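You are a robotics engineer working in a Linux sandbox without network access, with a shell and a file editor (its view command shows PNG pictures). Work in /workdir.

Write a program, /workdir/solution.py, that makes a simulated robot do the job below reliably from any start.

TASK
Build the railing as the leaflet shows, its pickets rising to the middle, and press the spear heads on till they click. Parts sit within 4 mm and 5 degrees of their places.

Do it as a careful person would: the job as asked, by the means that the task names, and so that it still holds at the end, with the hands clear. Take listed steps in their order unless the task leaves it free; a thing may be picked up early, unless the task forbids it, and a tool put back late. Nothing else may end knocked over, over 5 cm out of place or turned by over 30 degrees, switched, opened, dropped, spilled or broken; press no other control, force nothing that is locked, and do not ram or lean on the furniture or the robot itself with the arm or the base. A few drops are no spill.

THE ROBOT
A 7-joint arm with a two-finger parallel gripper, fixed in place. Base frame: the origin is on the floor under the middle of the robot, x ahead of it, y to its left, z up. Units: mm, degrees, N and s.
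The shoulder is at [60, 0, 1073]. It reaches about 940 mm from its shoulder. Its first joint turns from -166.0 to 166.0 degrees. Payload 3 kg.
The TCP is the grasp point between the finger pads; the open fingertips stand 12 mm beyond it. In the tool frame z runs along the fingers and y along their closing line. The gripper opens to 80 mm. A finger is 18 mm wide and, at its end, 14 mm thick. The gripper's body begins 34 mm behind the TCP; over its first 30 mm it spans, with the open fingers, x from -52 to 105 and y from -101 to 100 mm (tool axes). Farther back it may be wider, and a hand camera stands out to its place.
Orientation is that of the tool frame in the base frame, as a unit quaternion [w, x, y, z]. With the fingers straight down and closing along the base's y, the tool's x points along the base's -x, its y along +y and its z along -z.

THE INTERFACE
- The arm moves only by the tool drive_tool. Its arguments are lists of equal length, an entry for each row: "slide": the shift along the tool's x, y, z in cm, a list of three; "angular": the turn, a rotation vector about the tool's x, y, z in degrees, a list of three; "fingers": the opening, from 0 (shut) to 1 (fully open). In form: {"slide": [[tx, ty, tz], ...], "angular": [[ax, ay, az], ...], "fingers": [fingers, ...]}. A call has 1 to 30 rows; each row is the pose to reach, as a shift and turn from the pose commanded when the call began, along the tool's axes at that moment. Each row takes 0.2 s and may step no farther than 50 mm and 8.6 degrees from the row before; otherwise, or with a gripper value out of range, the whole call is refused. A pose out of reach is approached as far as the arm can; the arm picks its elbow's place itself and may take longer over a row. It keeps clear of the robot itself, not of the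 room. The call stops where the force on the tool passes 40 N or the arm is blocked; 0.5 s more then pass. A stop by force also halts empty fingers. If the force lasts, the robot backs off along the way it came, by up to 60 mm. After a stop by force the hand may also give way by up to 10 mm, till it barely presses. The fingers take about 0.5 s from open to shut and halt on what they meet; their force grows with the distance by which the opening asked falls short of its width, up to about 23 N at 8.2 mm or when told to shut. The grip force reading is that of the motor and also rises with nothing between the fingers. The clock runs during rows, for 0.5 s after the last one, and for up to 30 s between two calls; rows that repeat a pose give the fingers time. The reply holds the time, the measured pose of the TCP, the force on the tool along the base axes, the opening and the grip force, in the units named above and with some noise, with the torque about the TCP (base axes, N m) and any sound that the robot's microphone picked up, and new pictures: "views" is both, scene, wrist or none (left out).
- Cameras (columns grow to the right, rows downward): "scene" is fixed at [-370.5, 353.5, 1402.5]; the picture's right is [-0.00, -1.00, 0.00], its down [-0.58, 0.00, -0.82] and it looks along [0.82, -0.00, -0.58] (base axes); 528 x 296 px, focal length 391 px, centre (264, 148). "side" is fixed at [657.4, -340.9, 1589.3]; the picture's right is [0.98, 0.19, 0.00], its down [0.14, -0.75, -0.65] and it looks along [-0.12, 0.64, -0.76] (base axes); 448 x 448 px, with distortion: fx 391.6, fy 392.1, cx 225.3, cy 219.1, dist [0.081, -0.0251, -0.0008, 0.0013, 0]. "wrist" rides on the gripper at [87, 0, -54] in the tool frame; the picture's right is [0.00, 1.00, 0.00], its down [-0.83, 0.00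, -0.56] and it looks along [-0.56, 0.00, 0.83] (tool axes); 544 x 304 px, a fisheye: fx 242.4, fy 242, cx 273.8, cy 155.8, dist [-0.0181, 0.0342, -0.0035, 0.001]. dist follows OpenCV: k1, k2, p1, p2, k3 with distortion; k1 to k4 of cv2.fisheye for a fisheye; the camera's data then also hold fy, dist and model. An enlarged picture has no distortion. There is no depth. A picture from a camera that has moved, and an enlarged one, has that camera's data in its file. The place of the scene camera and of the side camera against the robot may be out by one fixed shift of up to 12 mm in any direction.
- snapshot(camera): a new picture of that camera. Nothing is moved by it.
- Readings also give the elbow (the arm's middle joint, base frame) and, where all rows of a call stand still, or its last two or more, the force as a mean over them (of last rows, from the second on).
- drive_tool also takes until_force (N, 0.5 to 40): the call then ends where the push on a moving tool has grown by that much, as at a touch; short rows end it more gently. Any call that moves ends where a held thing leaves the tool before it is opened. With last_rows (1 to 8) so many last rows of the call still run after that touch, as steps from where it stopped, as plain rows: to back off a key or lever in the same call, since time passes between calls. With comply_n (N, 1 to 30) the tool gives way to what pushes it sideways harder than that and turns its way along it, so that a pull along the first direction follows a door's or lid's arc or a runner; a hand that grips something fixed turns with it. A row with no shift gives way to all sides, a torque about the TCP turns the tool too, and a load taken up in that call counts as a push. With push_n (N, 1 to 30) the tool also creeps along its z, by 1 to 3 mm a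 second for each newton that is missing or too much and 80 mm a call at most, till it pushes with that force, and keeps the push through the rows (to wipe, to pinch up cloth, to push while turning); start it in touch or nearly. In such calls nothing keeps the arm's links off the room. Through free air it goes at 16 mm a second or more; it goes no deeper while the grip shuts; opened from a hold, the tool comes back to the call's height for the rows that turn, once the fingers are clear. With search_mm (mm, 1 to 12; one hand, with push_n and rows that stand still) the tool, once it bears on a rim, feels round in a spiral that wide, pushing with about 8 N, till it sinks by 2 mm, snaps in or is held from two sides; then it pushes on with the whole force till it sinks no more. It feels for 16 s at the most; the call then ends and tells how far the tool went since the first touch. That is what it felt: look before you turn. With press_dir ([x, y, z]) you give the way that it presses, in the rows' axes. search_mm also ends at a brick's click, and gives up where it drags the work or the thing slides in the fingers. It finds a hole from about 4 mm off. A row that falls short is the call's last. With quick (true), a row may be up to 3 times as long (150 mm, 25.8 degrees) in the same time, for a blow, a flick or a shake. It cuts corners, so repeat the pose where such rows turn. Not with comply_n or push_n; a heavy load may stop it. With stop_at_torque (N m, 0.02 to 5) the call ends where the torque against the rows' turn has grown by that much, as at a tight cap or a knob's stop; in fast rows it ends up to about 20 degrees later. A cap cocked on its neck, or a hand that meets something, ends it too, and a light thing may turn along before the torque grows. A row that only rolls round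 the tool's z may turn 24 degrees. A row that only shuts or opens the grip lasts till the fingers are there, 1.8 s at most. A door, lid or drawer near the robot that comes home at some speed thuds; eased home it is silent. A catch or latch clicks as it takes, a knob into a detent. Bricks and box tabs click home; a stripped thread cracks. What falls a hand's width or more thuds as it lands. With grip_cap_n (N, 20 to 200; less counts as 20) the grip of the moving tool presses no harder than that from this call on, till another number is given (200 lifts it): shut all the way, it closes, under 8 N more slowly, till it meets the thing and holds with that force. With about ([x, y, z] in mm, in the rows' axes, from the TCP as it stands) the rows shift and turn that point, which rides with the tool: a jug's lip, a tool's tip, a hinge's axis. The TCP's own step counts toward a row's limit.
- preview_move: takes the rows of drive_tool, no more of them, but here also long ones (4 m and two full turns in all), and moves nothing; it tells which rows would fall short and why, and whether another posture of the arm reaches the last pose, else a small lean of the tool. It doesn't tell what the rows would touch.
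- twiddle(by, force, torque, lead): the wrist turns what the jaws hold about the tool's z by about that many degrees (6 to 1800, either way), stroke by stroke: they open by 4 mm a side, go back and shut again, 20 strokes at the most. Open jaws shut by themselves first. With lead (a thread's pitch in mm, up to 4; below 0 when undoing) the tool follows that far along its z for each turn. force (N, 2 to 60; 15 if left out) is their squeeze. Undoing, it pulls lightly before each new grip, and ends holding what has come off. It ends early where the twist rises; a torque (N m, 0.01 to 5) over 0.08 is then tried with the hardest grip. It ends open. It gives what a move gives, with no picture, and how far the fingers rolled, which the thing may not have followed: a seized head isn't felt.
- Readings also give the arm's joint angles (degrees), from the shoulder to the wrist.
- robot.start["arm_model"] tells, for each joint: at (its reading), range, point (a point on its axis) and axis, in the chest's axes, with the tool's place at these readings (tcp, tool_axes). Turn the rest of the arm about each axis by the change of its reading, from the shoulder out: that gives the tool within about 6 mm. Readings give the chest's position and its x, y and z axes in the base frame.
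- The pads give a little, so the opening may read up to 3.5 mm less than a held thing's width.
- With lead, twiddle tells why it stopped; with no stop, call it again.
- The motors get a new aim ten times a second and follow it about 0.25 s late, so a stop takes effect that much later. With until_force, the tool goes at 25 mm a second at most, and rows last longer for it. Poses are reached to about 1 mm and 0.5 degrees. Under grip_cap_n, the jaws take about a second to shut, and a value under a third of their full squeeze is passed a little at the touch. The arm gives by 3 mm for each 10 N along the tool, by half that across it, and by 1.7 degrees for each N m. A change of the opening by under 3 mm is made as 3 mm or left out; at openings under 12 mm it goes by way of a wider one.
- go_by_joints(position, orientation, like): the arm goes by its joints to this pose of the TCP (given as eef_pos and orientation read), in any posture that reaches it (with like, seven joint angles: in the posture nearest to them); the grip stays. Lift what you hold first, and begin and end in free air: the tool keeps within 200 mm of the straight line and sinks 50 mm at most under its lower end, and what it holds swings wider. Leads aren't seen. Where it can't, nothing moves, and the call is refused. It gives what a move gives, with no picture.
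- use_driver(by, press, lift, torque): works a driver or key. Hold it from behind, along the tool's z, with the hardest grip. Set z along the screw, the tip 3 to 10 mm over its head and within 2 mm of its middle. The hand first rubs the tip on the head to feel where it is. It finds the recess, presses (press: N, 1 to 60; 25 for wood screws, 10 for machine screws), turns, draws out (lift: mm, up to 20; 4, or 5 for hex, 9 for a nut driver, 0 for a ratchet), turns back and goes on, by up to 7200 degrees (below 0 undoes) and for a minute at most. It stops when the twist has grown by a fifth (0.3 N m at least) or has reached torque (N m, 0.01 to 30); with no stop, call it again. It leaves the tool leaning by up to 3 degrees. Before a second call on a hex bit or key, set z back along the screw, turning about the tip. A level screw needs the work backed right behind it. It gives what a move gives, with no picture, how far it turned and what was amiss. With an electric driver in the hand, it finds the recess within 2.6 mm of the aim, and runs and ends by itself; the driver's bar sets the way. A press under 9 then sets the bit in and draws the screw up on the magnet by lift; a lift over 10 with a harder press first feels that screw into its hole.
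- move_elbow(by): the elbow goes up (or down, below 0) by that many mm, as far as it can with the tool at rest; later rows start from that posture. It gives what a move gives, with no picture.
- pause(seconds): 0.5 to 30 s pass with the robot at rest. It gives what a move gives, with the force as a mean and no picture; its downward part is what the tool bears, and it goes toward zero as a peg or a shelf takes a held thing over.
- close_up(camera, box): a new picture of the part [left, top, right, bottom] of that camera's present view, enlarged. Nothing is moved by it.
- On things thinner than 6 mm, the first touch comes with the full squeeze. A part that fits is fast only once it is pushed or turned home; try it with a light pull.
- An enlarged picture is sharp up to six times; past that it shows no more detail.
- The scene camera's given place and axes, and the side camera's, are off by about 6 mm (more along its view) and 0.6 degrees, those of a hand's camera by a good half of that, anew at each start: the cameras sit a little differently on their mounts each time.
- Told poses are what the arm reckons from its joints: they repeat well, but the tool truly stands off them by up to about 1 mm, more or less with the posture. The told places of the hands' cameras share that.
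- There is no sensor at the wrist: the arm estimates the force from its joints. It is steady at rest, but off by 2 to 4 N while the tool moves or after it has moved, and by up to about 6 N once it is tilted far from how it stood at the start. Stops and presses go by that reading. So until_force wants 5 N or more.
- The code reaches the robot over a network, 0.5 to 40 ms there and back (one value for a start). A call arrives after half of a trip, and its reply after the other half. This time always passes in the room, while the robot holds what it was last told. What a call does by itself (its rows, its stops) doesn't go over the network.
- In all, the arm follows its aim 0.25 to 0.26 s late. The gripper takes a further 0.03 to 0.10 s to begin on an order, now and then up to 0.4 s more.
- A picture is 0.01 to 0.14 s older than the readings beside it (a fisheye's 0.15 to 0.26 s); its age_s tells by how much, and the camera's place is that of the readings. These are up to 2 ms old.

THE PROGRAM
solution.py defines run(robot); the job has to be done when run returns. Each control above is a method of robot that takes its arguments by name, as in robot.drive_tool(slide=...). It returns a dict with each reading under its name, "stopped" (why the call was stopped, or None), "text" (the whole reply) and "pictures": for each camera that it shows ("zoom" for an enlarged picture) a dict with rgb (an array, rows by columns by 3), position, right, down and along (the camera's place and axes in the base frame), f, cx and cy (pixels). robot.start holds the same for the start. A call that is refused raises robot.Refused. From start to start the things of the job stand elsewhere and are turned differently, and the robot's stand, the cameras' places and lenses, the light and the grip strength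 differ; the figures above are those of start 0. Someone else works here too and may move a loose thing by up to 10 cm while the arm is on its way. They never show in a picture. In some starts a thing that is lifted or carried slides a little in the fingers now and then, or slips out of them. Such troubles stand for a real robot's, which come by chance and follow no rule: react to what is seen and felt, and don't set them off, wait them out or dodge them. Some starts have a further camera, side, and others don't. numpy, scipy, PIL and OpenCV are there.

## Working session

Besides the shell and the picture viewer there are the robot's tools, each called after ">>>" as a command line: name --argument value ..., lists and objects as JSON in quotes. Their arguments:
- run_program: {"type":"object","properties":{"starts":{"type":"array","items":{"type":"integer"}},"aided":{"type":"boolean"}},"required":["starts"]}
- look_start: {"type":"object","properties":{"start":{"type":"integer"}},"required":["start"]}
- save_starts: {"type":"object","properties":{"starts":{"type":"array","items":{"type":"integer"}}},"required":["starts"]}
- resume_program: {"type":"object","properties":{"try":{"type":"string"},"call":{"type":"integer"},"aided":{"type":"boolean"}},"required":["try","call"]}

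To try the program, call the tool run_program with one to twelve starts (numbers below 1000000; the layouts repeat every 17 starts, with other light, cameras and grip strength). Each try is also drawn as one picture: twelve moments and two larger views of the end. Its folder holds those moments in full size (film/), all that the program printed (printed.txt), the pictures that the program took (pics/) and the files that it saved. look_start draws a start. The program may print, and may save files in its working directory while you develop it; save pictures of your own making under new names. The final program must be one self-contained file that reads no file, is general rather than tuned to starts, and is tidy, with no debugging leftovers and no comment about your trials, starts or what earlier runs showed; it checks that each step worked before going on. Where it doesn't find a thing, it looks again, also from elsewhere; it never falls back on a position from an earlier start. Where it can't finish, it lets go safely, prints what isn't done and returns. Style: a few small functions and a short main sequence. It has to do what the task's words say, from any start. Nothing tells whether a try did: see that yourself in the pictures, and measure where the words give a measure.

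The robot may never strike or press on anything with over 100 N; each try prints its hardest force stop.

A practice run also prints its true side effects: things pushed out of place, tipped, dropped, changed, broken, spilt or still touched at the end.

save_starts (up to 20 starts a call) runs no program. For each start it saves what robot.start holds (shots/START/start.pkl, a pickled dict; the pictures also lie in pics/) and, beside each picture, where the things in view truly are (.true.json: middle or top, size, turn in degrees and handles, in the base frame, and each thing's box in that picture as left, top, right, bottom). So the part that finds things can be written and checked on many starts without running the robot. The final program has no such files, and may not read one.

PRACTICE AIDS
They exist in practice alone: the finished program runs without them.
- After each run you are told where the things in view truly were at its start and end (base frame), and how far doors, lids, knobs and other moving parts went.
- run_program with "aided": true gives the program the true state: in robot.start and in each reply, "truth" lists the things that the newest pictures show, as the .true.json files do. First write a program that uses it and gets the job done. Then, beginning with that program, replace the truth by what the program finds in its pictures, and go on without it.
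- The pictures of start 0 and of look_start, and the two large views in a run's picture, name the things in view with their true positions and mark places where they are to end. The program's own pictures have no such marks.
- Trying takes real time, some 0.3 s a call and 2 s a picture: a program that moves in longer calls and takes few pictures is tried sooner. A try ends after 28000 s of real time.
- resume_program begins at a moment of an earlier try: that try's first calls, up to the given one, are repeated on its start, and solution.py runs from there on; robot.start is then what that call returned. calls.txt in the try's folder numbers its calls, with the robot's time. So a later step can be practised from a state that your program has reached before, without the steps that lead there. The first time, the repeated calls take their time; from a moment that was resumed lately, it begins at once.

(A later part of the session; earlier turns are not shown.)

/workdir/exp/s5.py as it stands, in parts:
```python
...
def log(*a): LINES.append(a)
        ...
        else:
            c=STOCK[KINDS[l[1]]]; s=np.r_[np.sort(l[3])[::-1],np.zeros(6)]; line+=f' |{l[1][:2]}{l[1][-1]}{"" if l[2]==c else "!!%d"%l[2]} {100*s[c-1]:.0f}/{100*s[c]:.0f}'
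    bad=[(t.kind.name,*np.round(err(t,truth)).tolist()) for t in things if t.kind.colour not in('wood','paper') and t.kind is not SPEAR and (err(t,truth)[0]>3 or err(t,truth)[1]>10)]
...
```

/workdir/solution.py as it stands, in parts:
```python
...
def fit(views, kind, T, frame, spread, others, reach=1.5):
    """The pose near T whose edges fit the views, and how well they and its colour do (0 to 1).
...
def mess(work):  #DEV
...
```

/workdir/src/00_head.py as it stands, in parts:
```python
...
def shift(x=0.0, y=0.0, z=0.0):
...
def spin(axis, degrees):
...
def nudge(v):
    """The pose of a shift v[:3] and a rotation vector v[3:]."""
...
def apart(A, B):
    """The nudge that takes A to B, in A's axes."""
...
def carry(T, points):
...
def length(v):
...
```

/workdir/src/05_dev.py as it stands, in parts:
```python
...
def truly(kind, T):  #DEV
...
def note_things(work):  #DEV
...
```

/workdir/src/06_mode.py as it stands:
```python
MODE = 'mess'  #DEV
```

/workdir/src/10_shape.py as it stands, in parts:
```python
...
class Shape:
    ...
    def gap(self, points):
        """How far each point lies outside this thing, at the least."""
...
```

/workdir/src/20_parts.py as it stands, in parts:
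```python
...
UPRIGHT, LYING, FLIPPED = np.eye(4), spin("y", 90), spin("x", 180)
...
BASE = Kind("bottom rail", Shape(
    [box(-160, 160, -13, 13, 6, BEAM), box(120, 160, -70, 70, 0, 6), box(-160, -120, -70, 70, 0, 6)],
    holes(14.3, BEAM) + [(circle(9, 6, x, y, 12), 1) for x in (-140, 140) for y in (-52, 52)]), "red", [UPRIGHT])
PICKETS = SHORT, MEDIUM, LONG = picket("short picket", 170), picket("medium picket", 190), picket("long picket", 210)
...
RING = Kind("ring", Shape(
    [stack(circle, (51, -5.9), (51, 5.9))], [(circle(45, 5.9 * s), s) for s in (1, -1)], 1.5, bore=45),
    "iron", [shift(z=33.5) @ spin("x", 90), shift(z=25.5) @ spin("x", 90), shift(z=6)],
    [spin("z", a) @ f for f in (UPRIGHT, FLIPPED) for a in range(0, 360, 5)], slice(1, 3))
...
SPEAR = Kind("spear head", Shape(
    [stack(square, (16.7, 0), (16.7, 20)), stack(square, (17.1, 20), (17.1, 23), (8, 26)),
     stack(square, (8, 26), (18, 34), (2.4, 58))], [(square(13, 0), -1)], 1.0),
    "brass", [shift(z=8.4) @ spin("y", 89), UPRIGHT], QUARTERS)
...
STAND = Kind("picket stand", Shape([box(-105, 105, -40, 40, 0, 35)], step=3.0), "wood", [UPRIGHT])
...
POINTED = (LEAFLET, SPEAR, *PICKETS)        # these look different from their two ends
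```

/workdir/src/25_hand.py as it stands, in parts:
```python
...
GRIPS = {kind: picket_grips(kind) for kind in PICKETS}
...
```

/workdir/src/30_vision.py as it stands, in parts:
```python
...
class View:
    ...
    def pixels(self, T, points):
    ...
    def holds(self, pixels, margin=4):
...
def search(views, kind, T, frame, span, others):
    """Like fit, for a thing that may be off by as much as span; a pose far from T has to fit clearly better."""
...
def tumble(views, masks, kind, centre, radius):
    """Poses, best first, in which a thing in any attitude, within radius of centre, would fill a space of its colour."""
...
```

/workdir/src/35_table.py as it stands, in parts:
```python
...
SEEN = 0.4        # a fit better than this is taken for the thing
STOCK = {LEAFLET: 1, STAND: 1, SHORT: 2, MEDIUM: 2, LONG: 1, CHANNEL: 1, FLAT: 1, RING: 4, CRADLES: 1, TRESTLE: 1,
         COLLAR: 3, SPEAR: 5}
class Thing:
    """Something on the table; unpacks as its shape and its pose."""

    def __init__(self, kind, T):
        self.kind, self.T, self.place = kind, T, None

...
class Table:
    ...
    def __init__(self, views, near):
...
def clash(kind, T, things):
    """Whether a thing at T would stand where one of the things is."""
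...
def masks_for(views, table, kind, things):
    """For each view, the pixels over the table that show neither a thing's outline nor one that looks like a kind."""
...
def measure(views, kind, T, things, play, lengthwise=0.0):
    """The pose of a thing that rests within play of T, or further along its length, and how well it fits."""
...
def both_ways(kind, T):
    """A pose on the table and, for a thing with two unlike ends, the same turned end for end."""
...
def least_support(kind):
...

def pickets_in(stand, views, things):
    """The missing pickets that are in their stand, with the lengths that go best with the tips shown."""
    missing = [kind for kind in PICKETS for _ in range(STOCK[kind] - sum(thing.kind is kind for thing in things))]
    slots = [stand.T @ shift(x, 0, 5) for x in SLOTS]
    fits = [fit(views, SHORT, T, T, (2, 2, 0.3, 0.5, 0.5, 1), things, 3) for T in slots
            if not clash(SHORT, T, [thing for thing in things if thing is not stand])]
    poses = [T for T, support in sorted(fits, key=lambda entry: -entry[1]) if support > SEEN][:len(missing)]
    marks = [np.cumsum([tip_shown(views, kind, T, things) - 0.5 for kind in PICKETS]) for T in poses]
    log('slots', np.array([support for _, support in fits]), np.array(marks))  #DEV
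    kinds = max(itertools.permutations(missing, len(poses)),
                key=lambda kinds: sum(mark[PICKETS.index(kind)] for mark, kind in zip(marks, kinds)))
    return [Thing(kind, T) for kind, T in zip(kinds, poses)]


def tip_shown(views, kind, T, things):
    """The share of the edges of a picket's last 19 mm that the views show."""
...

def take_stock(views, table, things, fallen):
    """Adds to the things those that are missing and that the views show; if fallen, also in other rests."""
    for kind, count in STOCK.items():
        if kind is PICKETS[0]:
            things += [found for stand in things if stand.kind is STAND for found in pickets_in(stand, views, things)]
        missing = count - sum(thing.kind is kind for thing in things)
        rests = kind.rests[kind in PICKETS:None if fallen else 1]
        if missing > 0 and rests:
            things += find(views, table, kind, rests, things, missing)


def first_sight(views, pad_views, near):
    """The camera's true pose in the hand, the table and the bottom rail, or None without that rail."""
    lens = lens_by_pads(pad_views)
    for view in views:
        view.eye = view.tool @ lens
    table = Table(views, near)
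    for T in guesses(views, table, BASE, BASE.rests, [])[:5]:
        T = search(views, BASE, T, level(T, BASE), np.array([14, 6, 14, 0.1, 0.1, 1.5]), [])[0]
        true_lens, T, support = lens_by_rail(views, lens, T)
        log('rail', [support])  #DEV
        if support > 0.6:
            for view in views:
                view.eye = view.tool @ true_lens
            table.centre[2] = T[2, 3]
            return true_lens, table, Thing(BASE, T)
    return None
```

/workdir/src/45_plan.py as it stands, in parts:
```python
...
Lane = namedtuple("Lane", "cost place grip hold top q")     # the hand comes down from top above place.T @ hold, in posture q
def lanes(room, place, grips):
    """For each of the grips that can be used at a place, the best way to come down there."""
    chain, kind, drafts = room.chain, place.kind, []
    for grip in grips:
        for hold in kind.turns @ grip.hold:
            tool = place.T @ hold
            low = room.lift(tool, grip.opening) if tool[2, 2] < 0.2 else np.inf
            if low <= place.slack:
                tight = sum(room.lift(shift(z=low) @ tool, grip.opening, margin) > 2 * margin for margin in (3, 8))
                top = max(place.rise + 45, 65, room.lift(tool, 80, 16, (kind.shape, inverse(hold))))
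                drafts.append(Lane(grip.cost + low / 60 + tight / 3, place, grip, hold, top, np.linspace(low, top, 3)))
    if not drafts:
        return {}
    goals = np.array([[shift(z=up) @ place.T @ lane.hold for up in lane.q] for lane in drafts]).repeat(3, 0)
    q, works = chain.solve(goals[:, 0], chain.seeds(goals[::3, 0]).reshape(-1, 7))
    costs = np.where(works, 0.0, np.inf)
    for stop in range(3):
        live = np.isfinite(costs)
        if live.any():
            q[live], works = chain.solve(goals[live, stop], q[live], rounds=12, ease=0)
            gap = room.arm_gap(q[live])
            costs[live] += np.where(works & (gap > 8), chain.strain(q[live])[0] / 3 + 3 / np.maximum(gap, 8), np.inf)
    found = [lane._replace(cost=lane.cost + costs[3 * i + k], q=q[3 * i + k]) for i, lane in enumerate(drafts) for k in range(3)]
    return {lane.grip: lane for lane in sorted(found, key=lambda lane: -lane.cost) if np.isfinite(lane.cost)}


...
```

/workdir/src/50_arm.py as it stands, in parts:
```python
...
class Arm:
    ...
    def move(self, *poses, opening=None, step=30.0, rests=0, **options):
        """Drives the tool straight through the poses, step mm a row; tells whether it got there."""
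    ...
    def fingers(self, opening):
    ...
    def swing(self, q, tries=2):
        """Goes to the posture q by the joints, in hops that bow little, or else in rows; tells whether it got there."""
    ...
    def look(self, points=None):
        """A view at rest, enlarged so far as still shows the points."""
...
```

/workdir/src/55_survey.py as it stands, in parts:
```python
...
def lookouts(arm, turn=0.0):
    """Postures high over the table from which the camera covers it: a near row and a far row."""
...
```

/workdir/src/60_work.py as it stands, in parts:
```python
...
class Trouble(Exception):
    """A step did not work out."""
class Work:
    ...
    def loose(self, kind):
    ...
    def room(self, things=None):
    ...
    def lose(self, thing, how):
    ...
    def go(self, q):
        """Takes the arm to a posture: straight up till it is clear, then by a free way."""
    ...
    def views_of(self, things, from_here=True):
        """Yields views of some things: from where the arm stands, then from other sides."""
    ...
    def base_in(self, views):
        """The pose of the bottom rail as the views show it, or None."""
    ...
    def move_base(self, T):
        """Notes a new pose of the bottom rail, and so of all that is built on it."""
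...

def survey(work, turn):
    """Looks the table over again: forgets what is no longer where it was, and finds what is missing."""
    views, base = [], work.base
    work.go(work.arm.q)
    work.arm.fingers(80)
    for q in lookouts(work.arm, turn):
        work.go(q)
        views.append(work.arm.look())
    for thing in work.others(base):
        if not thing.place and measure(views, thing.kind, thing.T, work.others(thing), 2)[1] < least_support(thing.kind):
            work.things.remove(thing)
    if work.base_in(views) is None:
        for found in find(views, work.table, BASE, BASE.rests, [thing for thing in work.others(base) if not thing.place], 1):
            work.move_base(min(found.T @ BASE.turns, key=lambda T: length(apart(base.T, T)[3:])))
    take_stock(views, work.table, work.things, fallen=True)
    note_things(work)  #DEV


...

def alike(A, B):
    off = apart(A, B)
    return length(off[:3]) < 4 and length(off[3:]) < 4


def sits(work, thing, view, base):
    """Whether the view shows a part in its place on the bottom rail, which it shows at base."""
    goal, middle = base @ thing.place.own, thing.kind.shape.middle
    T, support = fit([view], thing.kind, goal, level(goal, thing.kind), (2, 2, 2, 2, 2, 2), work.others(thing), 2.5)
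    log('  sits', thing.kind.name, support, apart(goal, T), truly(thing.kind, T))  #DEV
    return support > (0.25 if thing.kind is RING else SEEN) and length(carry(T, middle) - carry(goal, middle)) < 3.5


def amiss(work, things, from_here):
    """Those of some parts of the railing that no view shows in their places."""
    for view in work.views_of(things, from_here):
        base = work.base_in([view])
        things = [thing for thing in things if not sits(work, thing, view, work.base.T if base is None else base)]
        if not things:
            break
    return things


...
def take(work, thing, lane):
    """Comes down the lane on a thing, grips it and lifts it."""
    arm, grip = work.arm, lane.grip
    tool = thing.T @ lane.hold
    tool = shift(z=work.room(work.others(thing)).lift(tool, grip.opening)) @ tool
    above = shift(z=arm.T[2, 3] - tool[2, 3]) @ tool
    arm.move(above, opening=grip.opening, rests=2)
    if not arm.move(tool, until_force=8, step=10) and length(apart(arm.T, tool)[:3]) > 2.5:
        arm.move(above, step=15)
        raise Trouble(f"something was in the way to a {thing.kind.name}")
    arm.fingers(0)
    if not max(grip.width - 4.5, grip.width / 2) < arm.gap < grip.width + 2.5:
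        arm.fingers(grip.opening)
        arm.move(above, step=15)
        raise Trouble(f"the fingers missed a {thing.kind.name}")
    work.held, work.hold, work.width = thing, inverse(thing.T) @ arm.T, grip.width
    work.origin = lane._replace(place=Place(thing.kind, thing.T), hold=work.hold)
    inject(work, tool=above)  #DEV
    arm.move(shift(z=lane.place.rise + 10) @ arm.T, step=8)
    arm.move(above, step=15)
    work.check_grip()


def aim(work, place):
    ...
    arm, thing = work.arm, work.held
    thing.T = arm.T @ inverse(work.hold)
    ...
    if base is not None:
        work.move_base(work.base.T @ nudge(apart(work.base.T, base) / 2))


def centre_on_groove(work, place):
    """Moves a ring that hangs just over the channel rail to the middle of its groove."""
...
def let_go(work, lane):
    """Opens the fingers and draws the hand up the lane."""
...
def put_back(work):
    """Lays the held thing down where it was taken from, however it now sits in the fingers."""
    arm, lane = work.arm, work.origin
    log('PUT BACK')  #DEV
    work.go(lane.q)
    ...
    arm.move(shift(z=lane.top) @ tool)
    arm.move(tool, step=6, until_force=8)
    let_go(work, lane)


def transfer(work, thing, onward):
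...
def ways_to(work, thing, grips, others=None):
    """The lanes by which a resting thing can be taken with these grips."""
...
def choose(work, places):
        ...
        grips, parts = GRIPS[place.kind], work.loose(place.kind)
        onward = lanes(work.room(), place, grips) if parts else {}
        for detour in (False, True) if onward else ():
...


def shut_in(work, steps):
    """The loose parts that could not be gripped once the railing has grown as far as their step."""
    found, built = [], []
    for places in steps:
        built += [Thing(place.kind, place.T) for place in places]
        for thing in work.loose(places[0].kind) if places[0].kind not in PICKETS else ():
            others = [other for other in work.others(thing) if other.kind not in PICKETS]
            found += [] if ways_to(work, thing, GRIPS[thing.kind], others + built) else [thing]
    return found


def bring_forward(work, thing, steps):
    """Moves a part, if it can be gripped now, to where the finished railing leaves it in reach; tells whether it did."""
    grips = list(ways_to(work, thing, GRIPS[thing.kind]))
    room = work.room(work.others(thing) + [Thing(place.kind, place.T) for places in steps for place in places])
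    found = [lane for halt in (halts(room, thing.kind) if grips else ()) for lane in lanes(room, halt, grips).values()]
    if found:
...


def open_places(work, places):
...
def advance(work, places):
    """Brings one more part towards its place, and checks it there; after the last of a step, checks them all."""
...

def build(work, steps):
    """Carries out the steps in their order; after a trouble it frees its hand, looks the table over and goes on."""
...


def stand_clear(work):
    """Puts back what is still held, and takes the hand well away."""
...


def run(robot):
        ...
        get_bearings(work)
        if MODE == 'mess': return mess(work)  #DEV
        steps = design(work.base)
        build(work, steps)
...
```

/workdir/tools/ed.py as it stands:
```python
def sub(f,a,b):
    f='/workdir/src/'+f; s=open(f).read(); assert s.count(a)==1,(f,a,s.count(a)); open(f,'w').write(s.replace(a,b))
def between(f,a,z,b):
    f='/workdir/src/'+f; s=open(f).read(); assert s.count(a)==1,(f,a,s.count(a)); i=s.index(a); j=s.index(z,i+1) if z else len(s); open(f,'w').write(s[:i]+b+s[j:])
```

```bash
cd /workdir; export OMP_NUM_THREADS=1 OPENBLAS_NUM_THREADS=1; python - <<'E'
exec(open('/workdir/tools/ed.py').read())
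between('35_table.py','def askew(','def pickets_in','''def askew(views, table, kind, things):
    """Fits (pose, support) of things of a kind in any attitude, as after a fall."""
    shape, rough, fits = kind.shape, [], []
    for T in tumble(views, masks_for(views, table, kind, things), kind, table.centre, 650):
        if len(rough) < 4 and not clash(kind, T, [*things, *[(shape, U) for U in rough]], 0.3):
            rough.append(T)
    long = (shape.high - shape.low == max(shape.high - shape.low)) & (kind is not RING)
    span = np.r_[np.where(long, min(24, shape.radius / 3), 4), np.where(long, 45, 0)]
    for T in rough:
        seeing = [view for view in views if view.holds(view.pixels(T, shape.middle), -50)]
        frames = [T @ shift(*shape.middle) @ spin("x", angle) for angle in range(0, 360, 15)]
        frames = [max(frames, key=lambda frame: frame[2, 2])] if long[0] else frames[::12][:1 + (kind in POINTED)]
        for frame in frames:
            T = fit(seeing, kind, frame @ shift(*-shape.middle), frame, (5, 5, 5, 10, 10, 10), things, 5)[0]
            fits.append(search(seeing, kind, T, T @ shift(*shape.middle), span, things, least=3))
    return fits


def find(views, table, kind, things, count, fallen):
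    """Up to count more things of a kind: as they were laid out, or if fallen in any way."""
    rests = kind.rests[kind in PICKETS:None if fallen else 1]
    fits = resting(views, table, kind, rests, things, count) if rests else []
    log('find', kind.name, count, np.array([support for _, support in fits]))  #DEV
    fits = [(T, support, support > SURE and kind not in PICKETS) for T, support in fits]
    if fallen and kind in GRIPS and sum(support > SURE + 0.1 and sure for _, support, sure in fits) < count:
        fits += [(T, support - 0.04, False) for T, support in askew(views, table, kind, things)]
        log('askew', kind.name, np.array([support for _, support, _ in fits]))  #DEV
    found, solid = [], [thing for thing in things if thing.kind.colour != "wood"]
    for T, support, sure in sorted(fits, key=lambda entry: -entry[1]):
        if support > least_support(kind) and len(found) < count and not clash(kind, T, solid + found):
            found.append(Thing(kind, T, doubtful=fallen and kind in GRIPS and not sure))
            log('  found', kind.name, support, sure, carry(T, kind.shape.middle), np.degrees(np.arccos(T[2, 2] * .99999)), truly(kind, T))  #DEV
    return found


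''')
sub('35_table.py','''    def __init__(self, kind, T):
        self.kind, self.T, self.place = kind, T, None''','''    def __init__(self, kind, T, place=None, doubtful=False):
        self.kind, self.T, self.place, self.doubtful = kind, T, place, doubtful''')
between('60_work.py','def survey(','def alike(','''def survey(work, turn, places):
    """Looks the table over again: forgets what is no longer where it was, and finds what is missing, also in the places."""
    views, base = [], work.base
    work.go(work.arm.q)
    work.arm.fingers(80)
    for q in lookouts(work.arm, turn):
        work.go(q)
        views.append(work.arm.look())
    for thing in work.others(base):
        if not thing.place and measure(views, thing.kind, thing.T, work.others(thing), 2)[1] < least_support(thing.kind):
            work.things.remove(thing)
    if work.base_in(views) is None:
        for found in find(views, work.table, BASE, [thing for thing in work.others(base) if not thing.place], 1, fallen=False):
            work.move_base(min(found.T @ BASE.turns, key=lambda T: length(apart(base.T, T)[3:])))
    for thing in [Thing(place.kind, place.T, place) for place in places]:
        if missing(thing.kind, work.things) and sits(work, thing, views, base.T):
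            work.things.append(thing)
    take_stock(views, work.table, work.things, fallen=True)
    note_things(work)  #DEV


def examine(work, thing):
    """Finds a fallen thing anew in close views from several sides; for a picket, also which end is its tip."""
    kind, views = thing.kind, list(work.views_of([thing], from_here=False))
    work.things.remove(thing)
    for found in find(views, work.table, kind, work.things, 1, fallen=True) if views else [thing]:
        if kind in PICKETS:
            log('  tips', [tip_shown(views, kind, T, work.things) for T in (found.T, found.T @ shift(z=kind.shape.high[2]) @ FLIPPED)])  #DEV
            found.T = max(found.T, found.T @ shift(z=kind.shape.high[2]) @ FLIPPED,
                          key=lambda T: tip_shown(views, kind, T, work.things))
        work.things.append(Thing(kind, found.T))


def locate(work, thing):
    """Measures a resting thing closely; tells whether it lay as it was thought to."""
    kind, was = thing.kind, thing.T
    either_way = kind is SPEAR and was[2, 2] < 0.5
    for count, view in enumerate(work.views_of([thing])):
        fits = [measure([view], kind, T, work.others(thing), 8, either_way) for T in both_ways(kind, was)[:1 + either_way]]
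        T, support = max(fits, key=lambda entry: entry[1])
        log('  locate', kind.name, support, apart(was, T), truly(kind, T))  #DEV
        if support > SEEN:
            thing.T = min(T @ kind.turns, key=lambda T: length(apart(was, T)[3:]))
            return count == 0 and alike(was, thing.T)
    work.lose(thing, "is not where it was")


''')
sub('60_work.py','''def sits(work, thing, view, base):
    """Whether the view shows a part in its place on the bottom rail, which it shows at base."""''','''def sits(work, thing, views, base):
    """Whether the views show a part in its place on the bottom rail, which they show at base."""''')
sub('60_work.py','fit([view], thing.kind, goal,','fit(views, thing.kind, goal,')
sub('60_work.py','sits(work, thing, view, work.base.T if','sits(work, thing, [view], work.base.T if')
sub('35_table.py','''    missing = [kind for kind in PICKETS for _ in range(STOCK[kind] - sum(thing.kind is kind for thing in things))]''','''    wanted = [kind for kind in PICKETS for _ in range(missing(kind, things))]''')
sub('35_table.py','[:len(missing)]','[:len(wanted)]')
sub('35_table.py','permutations(missing,','permutations(wanted,')
between('35_table.py','def take_stock(','def first_sight','''def missing(kind, things):
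    return STOCK[kind] - sum(thing.kind is kind for thing in things)


def take_stock(views, table, things, fallen):
    """Adds to the things those that are missing and that the views show; if fallen, in any attitude."""
    for kind in STOCK:
        if kind is PICKETS[0]:
            things += [found for stand in things if stand.kind is STAND for found in pickets_in(stand, views, things)]
        if missing(kind, things):
            things += find(views, table, kind, things, missing(kind, things), fallen)


''')
sub('60_work.py','''        raise Trouble(f"something was in the way to a {thing.kind.name}")''','''        grip.cost += 0.5
        work.lose(thing, "could not be reached by the fingers")''')
sub('60_work.py','''        raise Trouble(f"the fingers missed a {thing.kind.name}")''','''        grip.cost += 0.5
        work.lose(thing, "was missed by the fingers")''')
sub('60_work.py','''        work.move_base(work.base.T @ nudge(apart(work.base.T, base) / 2))
''','''        work.move_base(work.base.T @ nudge(apart(work.base.T, base) / 2))
    elif place.base and place.kind in PICKETS and view.holds(view.pixels(place.T, (0, 0, place.rise)), 60):
        raise Trouble("the bottom rail is not where it was")
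''')
sub('60_work.py','''    arm, lane = work.arm, work.origin
''','''    arm, lane, thing = work.arm, work.origin, work.held
''')
sub('60_work.py','''    arm.move(tool, step=6, until_force=8)
    let_go(work, lane)
''','''    arm.move(tool, step=6, until_force=8)
    let_go(work, lane)
    lane.grip.cost += 0.3
''')
sub('60_work.py','''    arm, lane, thing = work.arm, work.origin, work.held
''','''    arm, lane = work.arm, work.origin
''')
sub('60_work.py','''        onward = lanes(work.room(), place, grips) if parts else {}''','''        onward = lanes(work.room(), place, grips[:1] if place.kind is RING else grips) if parts else {}''')
between('60_work.py','def shut_in(','def bring_forward','''def shut_in(work, steps):
    """The loose parts that are in the railing's way, or could not be gripped once it has grown as far as their step."""
    found, built = [], []
    railing = [Thing(place.kind, place.T) for places in steps for place in open_places(work, places)]
    for places in steps:
        built += [Thing(place.kind, place.T) for place in open_places(work, places)]
        for thing in [thing for kind in dict.fromkeys(place.kind for place in places) for thing in work.loose(kind)]:
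            skin = carry(thing.T, thing.kind.shape.skin)
            others = [other for other in work.others(thing) if other.place or other.kind not in PICKETS]
            if (min(shape.gap(carry(inverse(T), skin)).min() for shape, T in railing) < 8
                    or thing.kind not in PICKETS and not ways_to(work, thing, GRIPS[thing.kind], others + built)):
                found.append(thing)
    return found


''')
between('60_work.py','def build(','def stand_clear','''def recover(work, turn, places):
    """Frees the hand, and finds out how everything lies."""
    if work.held:
        put_back(work)
    survey(work, turn, places)
    for thing in [thing for thing in work.things if thing.doubtful]:
        examine(work, thing)


def build(work, steps):
    """Carries out the steps in their order, and goes on after a trouble as long as there are not too many."""
    early, troubles, unsure = shut_in(work, steps), 0, False
    for _ in range(90):
        places = next((places for places in steps if open_places(work, places)), None)
        if places is None:
            return
        try:
            if unsure:
                recover(work, 9 * (troubles % 3 - 1), open_places(work, places))
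                early, unsure = shut_in(work, steps), False
            else:
                early = [thing for thing in early if thing in work.loose(thing.kind) and not bring_forward(work, thing, steps)]
                advance(work, places)
        except Trouble as trouble:
            troubles, unsure = troubles + 1, True
            log('TROUBLE', trouble)  #DEV
            if too_many(work, trouble): raise  #DEV
            if troubles > 15:
                raise
    raise Trouble("the work is not getting on")


''')
sub('45_plan.py','''Lane(grip.cost + low / 60 + tight / 3, place''','''Lane(grip.cost + low / 60 + tight / 3 + 3 * abs(tool[2, 1]), place''')
sub('60_work.py','''        if MODE == 'mess': return mess(work)  #DEV
''','''        plan_drops(work)  #DEV
''')
sub('60_work.py','''min(shape.gap(carry(inverse(T), skin)).min() for shape, T in railing) < 8''','''any(shape.gap(carry(inverse(T), skin)).min() < 8 for shape, T in railing)''')
E
cat > src/70_dev.py <<'E'
DROPS, STREAK = {}, [0, 0]  #DEV
def too_many(work, trouble):  #DEV
    n = len(work.built()); STREAK[:] = n, (STREAK[1] + 1 if n == STREAK[0] else 1)  #DEV
    return STREAK[1] > 3  #DEV
def plan_drops(work):  #DEV
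    rng = DROPS['rng'] = np.random.default_rng(int(work.base.T[:2, 3] @ (1000, 10)) % 100000)  #DEV
    for name, (chance, count) in MODE.items():  #DEV
        DROPS[name] = [0] * rng.integers(count) + [1] if rng.random() < chance else []  #DEV
def inject(work, tool=None, q=None):  #DEV
    if not work.held: return  #DEV
    arm, rng, todo = work.arm, DROPS['rng'], DROPS.get(work.held.kind.name.split()[-1], [])  #DEV
    if q is None: DROPS['now'] = todo.pop(0) if todo else 0  #DEV
    if not DROPS.get('now') or (q is None and rng.random() < (0.8 if work.held.kind in PICKETS else 0.6)): return  #DEV
    DROPS['now'] = 0  #DEV
    if q is None: arm.move(shift(z=rng.uniform(40, max(45, min(100, tool[2, 3] - arm.T[2, 3])))) @ arm.T, step=8)  #DEV
    else: arm.swing(arm.q + (q - arm.q) * rng.uniform(0.05, 0.5))  #DEV
    T = arm.T @ inverse(work.hold); log('INJECT', work.held.kind.name, 'lift' if q is None else 'carry', carry(T, work.held.kind.shape.middle), 'from', work.origin.place.T[:3, 3])  #DEV
    arm.fingers(round(work.width) + 6); arm.robot.pause(seconds=0.5); work.lose(work.held, 'was dropped for a test')  #DEV
E
echo "MODE = dict(picket=(1, 5), collar=(0.7, 3), rail=(0.7, 2), ring=(1, 3), head=(0.3, 3))  #DEV" > src/06_mode.py
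sed -i 's/^        elif l.startswith((.TROUBLE.,.REFUSED.,.end.,.things.,.PUT.))/        elif l.startswith(("TROUBLE","REFUSED","end","things","PUT","INJ","  found","  tips","  groove")) and not (l.startswith("  found") and pic<11)/' tools/digest.py; tail -2 tools/digest.py
bash tools/build.sh; sed -i 's/c=STOCK\[KINDS\[l\[1\]\]\]; s=/c=STOCK[KINDS[l[1]]]; s=/; s/if l\[0\]!=.rail.\]/if l[0] in ("slots","find")]/; s/{"" if l\[2\]==c else "!!%d"%l\[2\]}/{"" if not missing(KINDS[l[1]],things) else "!!"}/' exp/s5.py; cp -r tmp tmp_bak_inv 2>/dev/null; (timeout 570 python exp/s5.py 'range(34,43)' > tmp/s5a.txt 2>&1 & timeout 570 python exp/s5.py 'range(43,51)' > tmp/s5b.txt 2>&1; wait); cat tmp/s5a.txt tmp/s5b.txt | cut -c1-330
```

```text
            if 'halt' in l: print(pic,l[:100])
        elif l.startswith(("TROUBLE","REFUSED","end","things","PUT","INJ","  found","  tips","  groove")) and not (l.startswith("  found") and pic<11): print(pic,'call',call,l[:140])
1677 solution.py
34 z739.5 base 1.1 [0.32 0.79] |let 56/30 |pid 83/0 -12,-21 -16,-19 -3,22 34,-20 36,-8 |chl 54/48 |fll 81/0 |rig 78/0 |rid 69/31 |tre 61/0 |cor 72/0 |spd 65/46 [] 12 46
35 z739.9 base 1.1 [0.8] |let 59/23 |pid 89/0 -10,-20 -7,-15 25,-8 -3,29 35,-11 |chl 59/53 |fll 85/0 |rig 82/0 |rid 82/0 |tre 62/0 |cor 78/0 |spd 70/52 [] 9 39
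36 z738.4 base 1.7 [0.79] |let 73/0 |pid 89/0 -24,-23 -20,-20 43,-24 41,-6 15,38 |chl 62/0 |fll 83/0 |rig 80/0 |rid 84/0 |tre 59/27 |cor 82/0 |spd 70/56 [] 9 39
37 z739.3 base 1.7 [0.29 0.73] |let 55/0 |pid 84/0 -19,-28 -10,-10 31,-28 32,-10 8,23 |chl 51/42 |fll 71/0 |rig 74/0 |rid 64/39 |tre 55/31 |cor 71/29 |spd 66/55 [] 12 53
38 z739.2 base 1.5 [0.34 0.79] |let 58/13 |pid 87/0 -7,-11 34,-13 -10,-3 35,-13 2,30 |chl 60/46 |fll 89/0 |rig 77/0 |rid 77/39 |tre 60/59 |cor 80/0 |spd 66/56 [] 12 37
39 z739.0 base 1.6 [0.8] |let 69/0 |pid 91/0 -7,-7 -7,-9 30,-11 5,21 26,17 |chl 60/0 |fll 85/0 |rig 79/0 |rid 66/0 |tre 64/0 |cor 80/0 |spd 68/48 [] 8 34
40 z740.3 base 1.2 [0.75] |let 71/0 |pid 92/0 -27,-35 -31,-24 37,-30 38,-22 4,35 |chl 60/0 |fll 84/0 |rig 76/0 |rid 81/24 |tre 63/0 |cor 78/0 |spd 68/50 [] 9 35
41 z739.2 base 1.3 [0.37 0.78] |let 61/47 |pid 87/0 -11,-7 -4,-12 39,-13 37,-6 7,36 |chl 59/56 |fll 85/0 |rig 80/0 |rid 75/0 |tre 64/0 |cor 76/0 |spd 66/49 [] 11 33
42 z739.6 base 1.8 [0.36 0.82] |let 45/0 |pid 91/0 23,-15 -13,-12 29,-4 -2,-8 0,22 |chl 60/59 |fll 90/0 |rig 76/0 |rid 67/35 |tre 61/0 |cor 83/0 |spd 71/50 [('channel rail', 21.0, 0.0)] 10 29
43 z739.4 base 1.1 [0.32 0.76] |let 51/0 |pid 90/0 -17,-10 -14,-8 28,-9 35,-3 4,29 |chl 55/52 |fll 85/0 |rig 76/0 |rid 72/29 |tre 61/0 |cor 75/0 |spd 63/44 [('channel rail', 25.0, 1.0)] 12 46
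44 z739.5 base 0.7 [0.34 0.82] |let 80/0 |pid 90/0 -21,-37 -5,-20 41,-25 38,-26 -4,37 |chl 67/0 |fll 91/0 |rig 74/0 |rid 81/36 |tre 66/0 |cor 85/0 |spd 57/46 [] 12 36
45 z739.5 base 1.4 [0.81] |let 72/0 |pid 89/0 -20,-18 -5,-13 35,-21 37,-13 9,35 |chl 64/0 |fll 86/0 |rig 76/0 |rid 81/38 |tre 67/0 |cor 81/36 |spd 72/49 [] 8 44
46 z739.0 base 1.0 [0.79] |let 54/27 |pid 90/0 -13,-14 -7,-9 37,-18 37,-1 8,30 |chl 59/58 |fll 88/0 |rig 78/0 |rid 80/43 |tre 56/25 |cor 76/0 |spd 54/46 [] 10 58
47 z739.2 base 2.0 [0.81] |let 75/0 |pid 89/0 -26,-27 -17,-28 39,-9 42,-18 2,34 |chl 68/0 |fll 92/0 |rig 79/0 |rid 68/51 |tre 59/59 |cor 82/0 |spd 74/53 [] 9 32
48 z739.7 base 2.5 [0.73] |let 54/23 |pid 82/0 -27,-32 -17,-25 31,-21 39,-14 -9,36 |chl 56/49 |fll 78/0 |rig 76/0 |rid 73/25 |tre 64/0 |cor 73/27 |spd 69/49 [('collar', 3.0, 5.0), ('collar', 3.0, 1.0)] 8 38
49 z740.7 base 2.2 [0.29 0.8 ] |let 60/34 |pid 84/0 -13,-16 -10,-11 40,-15 4,36 39,-8 |chl 68/0 |fll 89/0 |rig 76/0 |rid 84/31 |tre 57/19 |cor 80/0 |spd 71/48 [] 11 39
50 z738.8 base 2.1 [0.78] |let 58/29 |pid 86/0 2,-30 31,-28 33,-22 4,-24 -3,37 |chl 57/53 |fll 90/0 |rig 75/0 |rid 74/37 |tre 53/41 |cor 78/0 |spd 64/42 [] 9 38
```

```bash
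cd /workdir && ls && wc -l src/*.py && cat src/06_mode.py && cat exp/s5.py
```

```text
exp
pics
runs
shots
solution.py
src
start0
tmp
tmp_bak_inv
tools
   64 src/00_head.py
   34 src/05_dev.py
    1 src/06_mode.py
   84 src/10_shape.py
   65 src/20_parts.py
   78 src/25_hand.py
  317 src/30_vision.py
  223 src/35_table.py
   81 src/40_chain.py
  178 src/45_plan.py
   87 src/50_arm.py
   17 src/55_survey.py
  430 src/60_work.py
   18 src/70_dev.py
 1677 total
MODE = dict(picket=(1, 5), collar=(0.7, 3), rail=(0.7, 2), ring=(1, 3), head=(0.3, 3))  #DEV
exec(open('/workdir/exp/data.py').read())
LINES=[]
def log(*a): LINES.append(a)
def err(t,truth):
    c=[u for u in truth if u.kind is t.kind]
    u=min(c,key=lambda u:length(u.middle-t.middle))
    return length(u.middle-t.middle),min(length(apart(u.T@S,t.T)[3:]) for S in t.kind.turns)
def truth_of(n):
    th={}
    for l in survey(17+n%17):
        for k,U in true_things(l[3]): th[(k.name,tuple(U[:3,3].round()))]=Thing(k,U)
    return list(th.values())
def sight(n):
    V=load_views(glob.glob(f'/workdir/runs/01[23]_start{n}')[0]); views=V[:9]
    az=heading(views[2].tool[:3,3]-[60,0,0]); near=np.array([60+560*np.cos(np.radians(az)),560*np.sin(np.radians(az)),743.])
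    return views,*first_sight(views,V[9:11],near)
if __name__=='__main__':
  for n in eval(sys.argv[1]):
    t0=time.time(); LINES.clear(); views,lens,tb,base=sight(n); truth=truth_of(n); things=[base]; t1=time.time()
    take_stock(views,tb,things,False)
    line=f'{n} z{base.T[2,3]:.1f} base {err(base,truth)[0]:.1f} {np.array([l[1][0] for l in LINES if l[0]=="rail"])}'
    for l in [l for l in LINES if l[0] in ("slots","find")]:
        if l[0]=='slots': line+=' '+' '.join(','.join(f'{100*x:.0f}' for x in np.diff(m)) for m in l[2][np.argsort(l[2][:,2])])
        else:
            c=STOCK[KINDS[l[1]]]; s=np.r_[np.sort(l[3])[::-1],np.zeros(6)]; line+=f' |{l[1][:2]}{l[1][-1]}{"" if not missing(KINDS[l[1]],things) else "!!"} {100*s[c-1]:.0f}/{100*s[c]:.0f}'
    bad=[(t.kind.name,*np.round(err(t,truth)).tolist()) for t in things if t.kind.colour not in('wood','paper') and t.kind is not SPEAR and (err(t,truth)[0]>3 or err(t,truth)[1]>10)]
    print(line,bad,round(t1-t0),round(time.time()-t1),flush=True)
    ims=[draw(v,[tuple(t) for t in things],things) for v in views]; mont(ims,f'/workdir/tmp/inv{n%17}.png',3,.8)
    pickle.dump(([(t.kind.name,t.T) for t in things],tb.T,tb.half,tb.centre),open(f'/workdir/tmp/inv{n%17}.pkl','wb'))
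```

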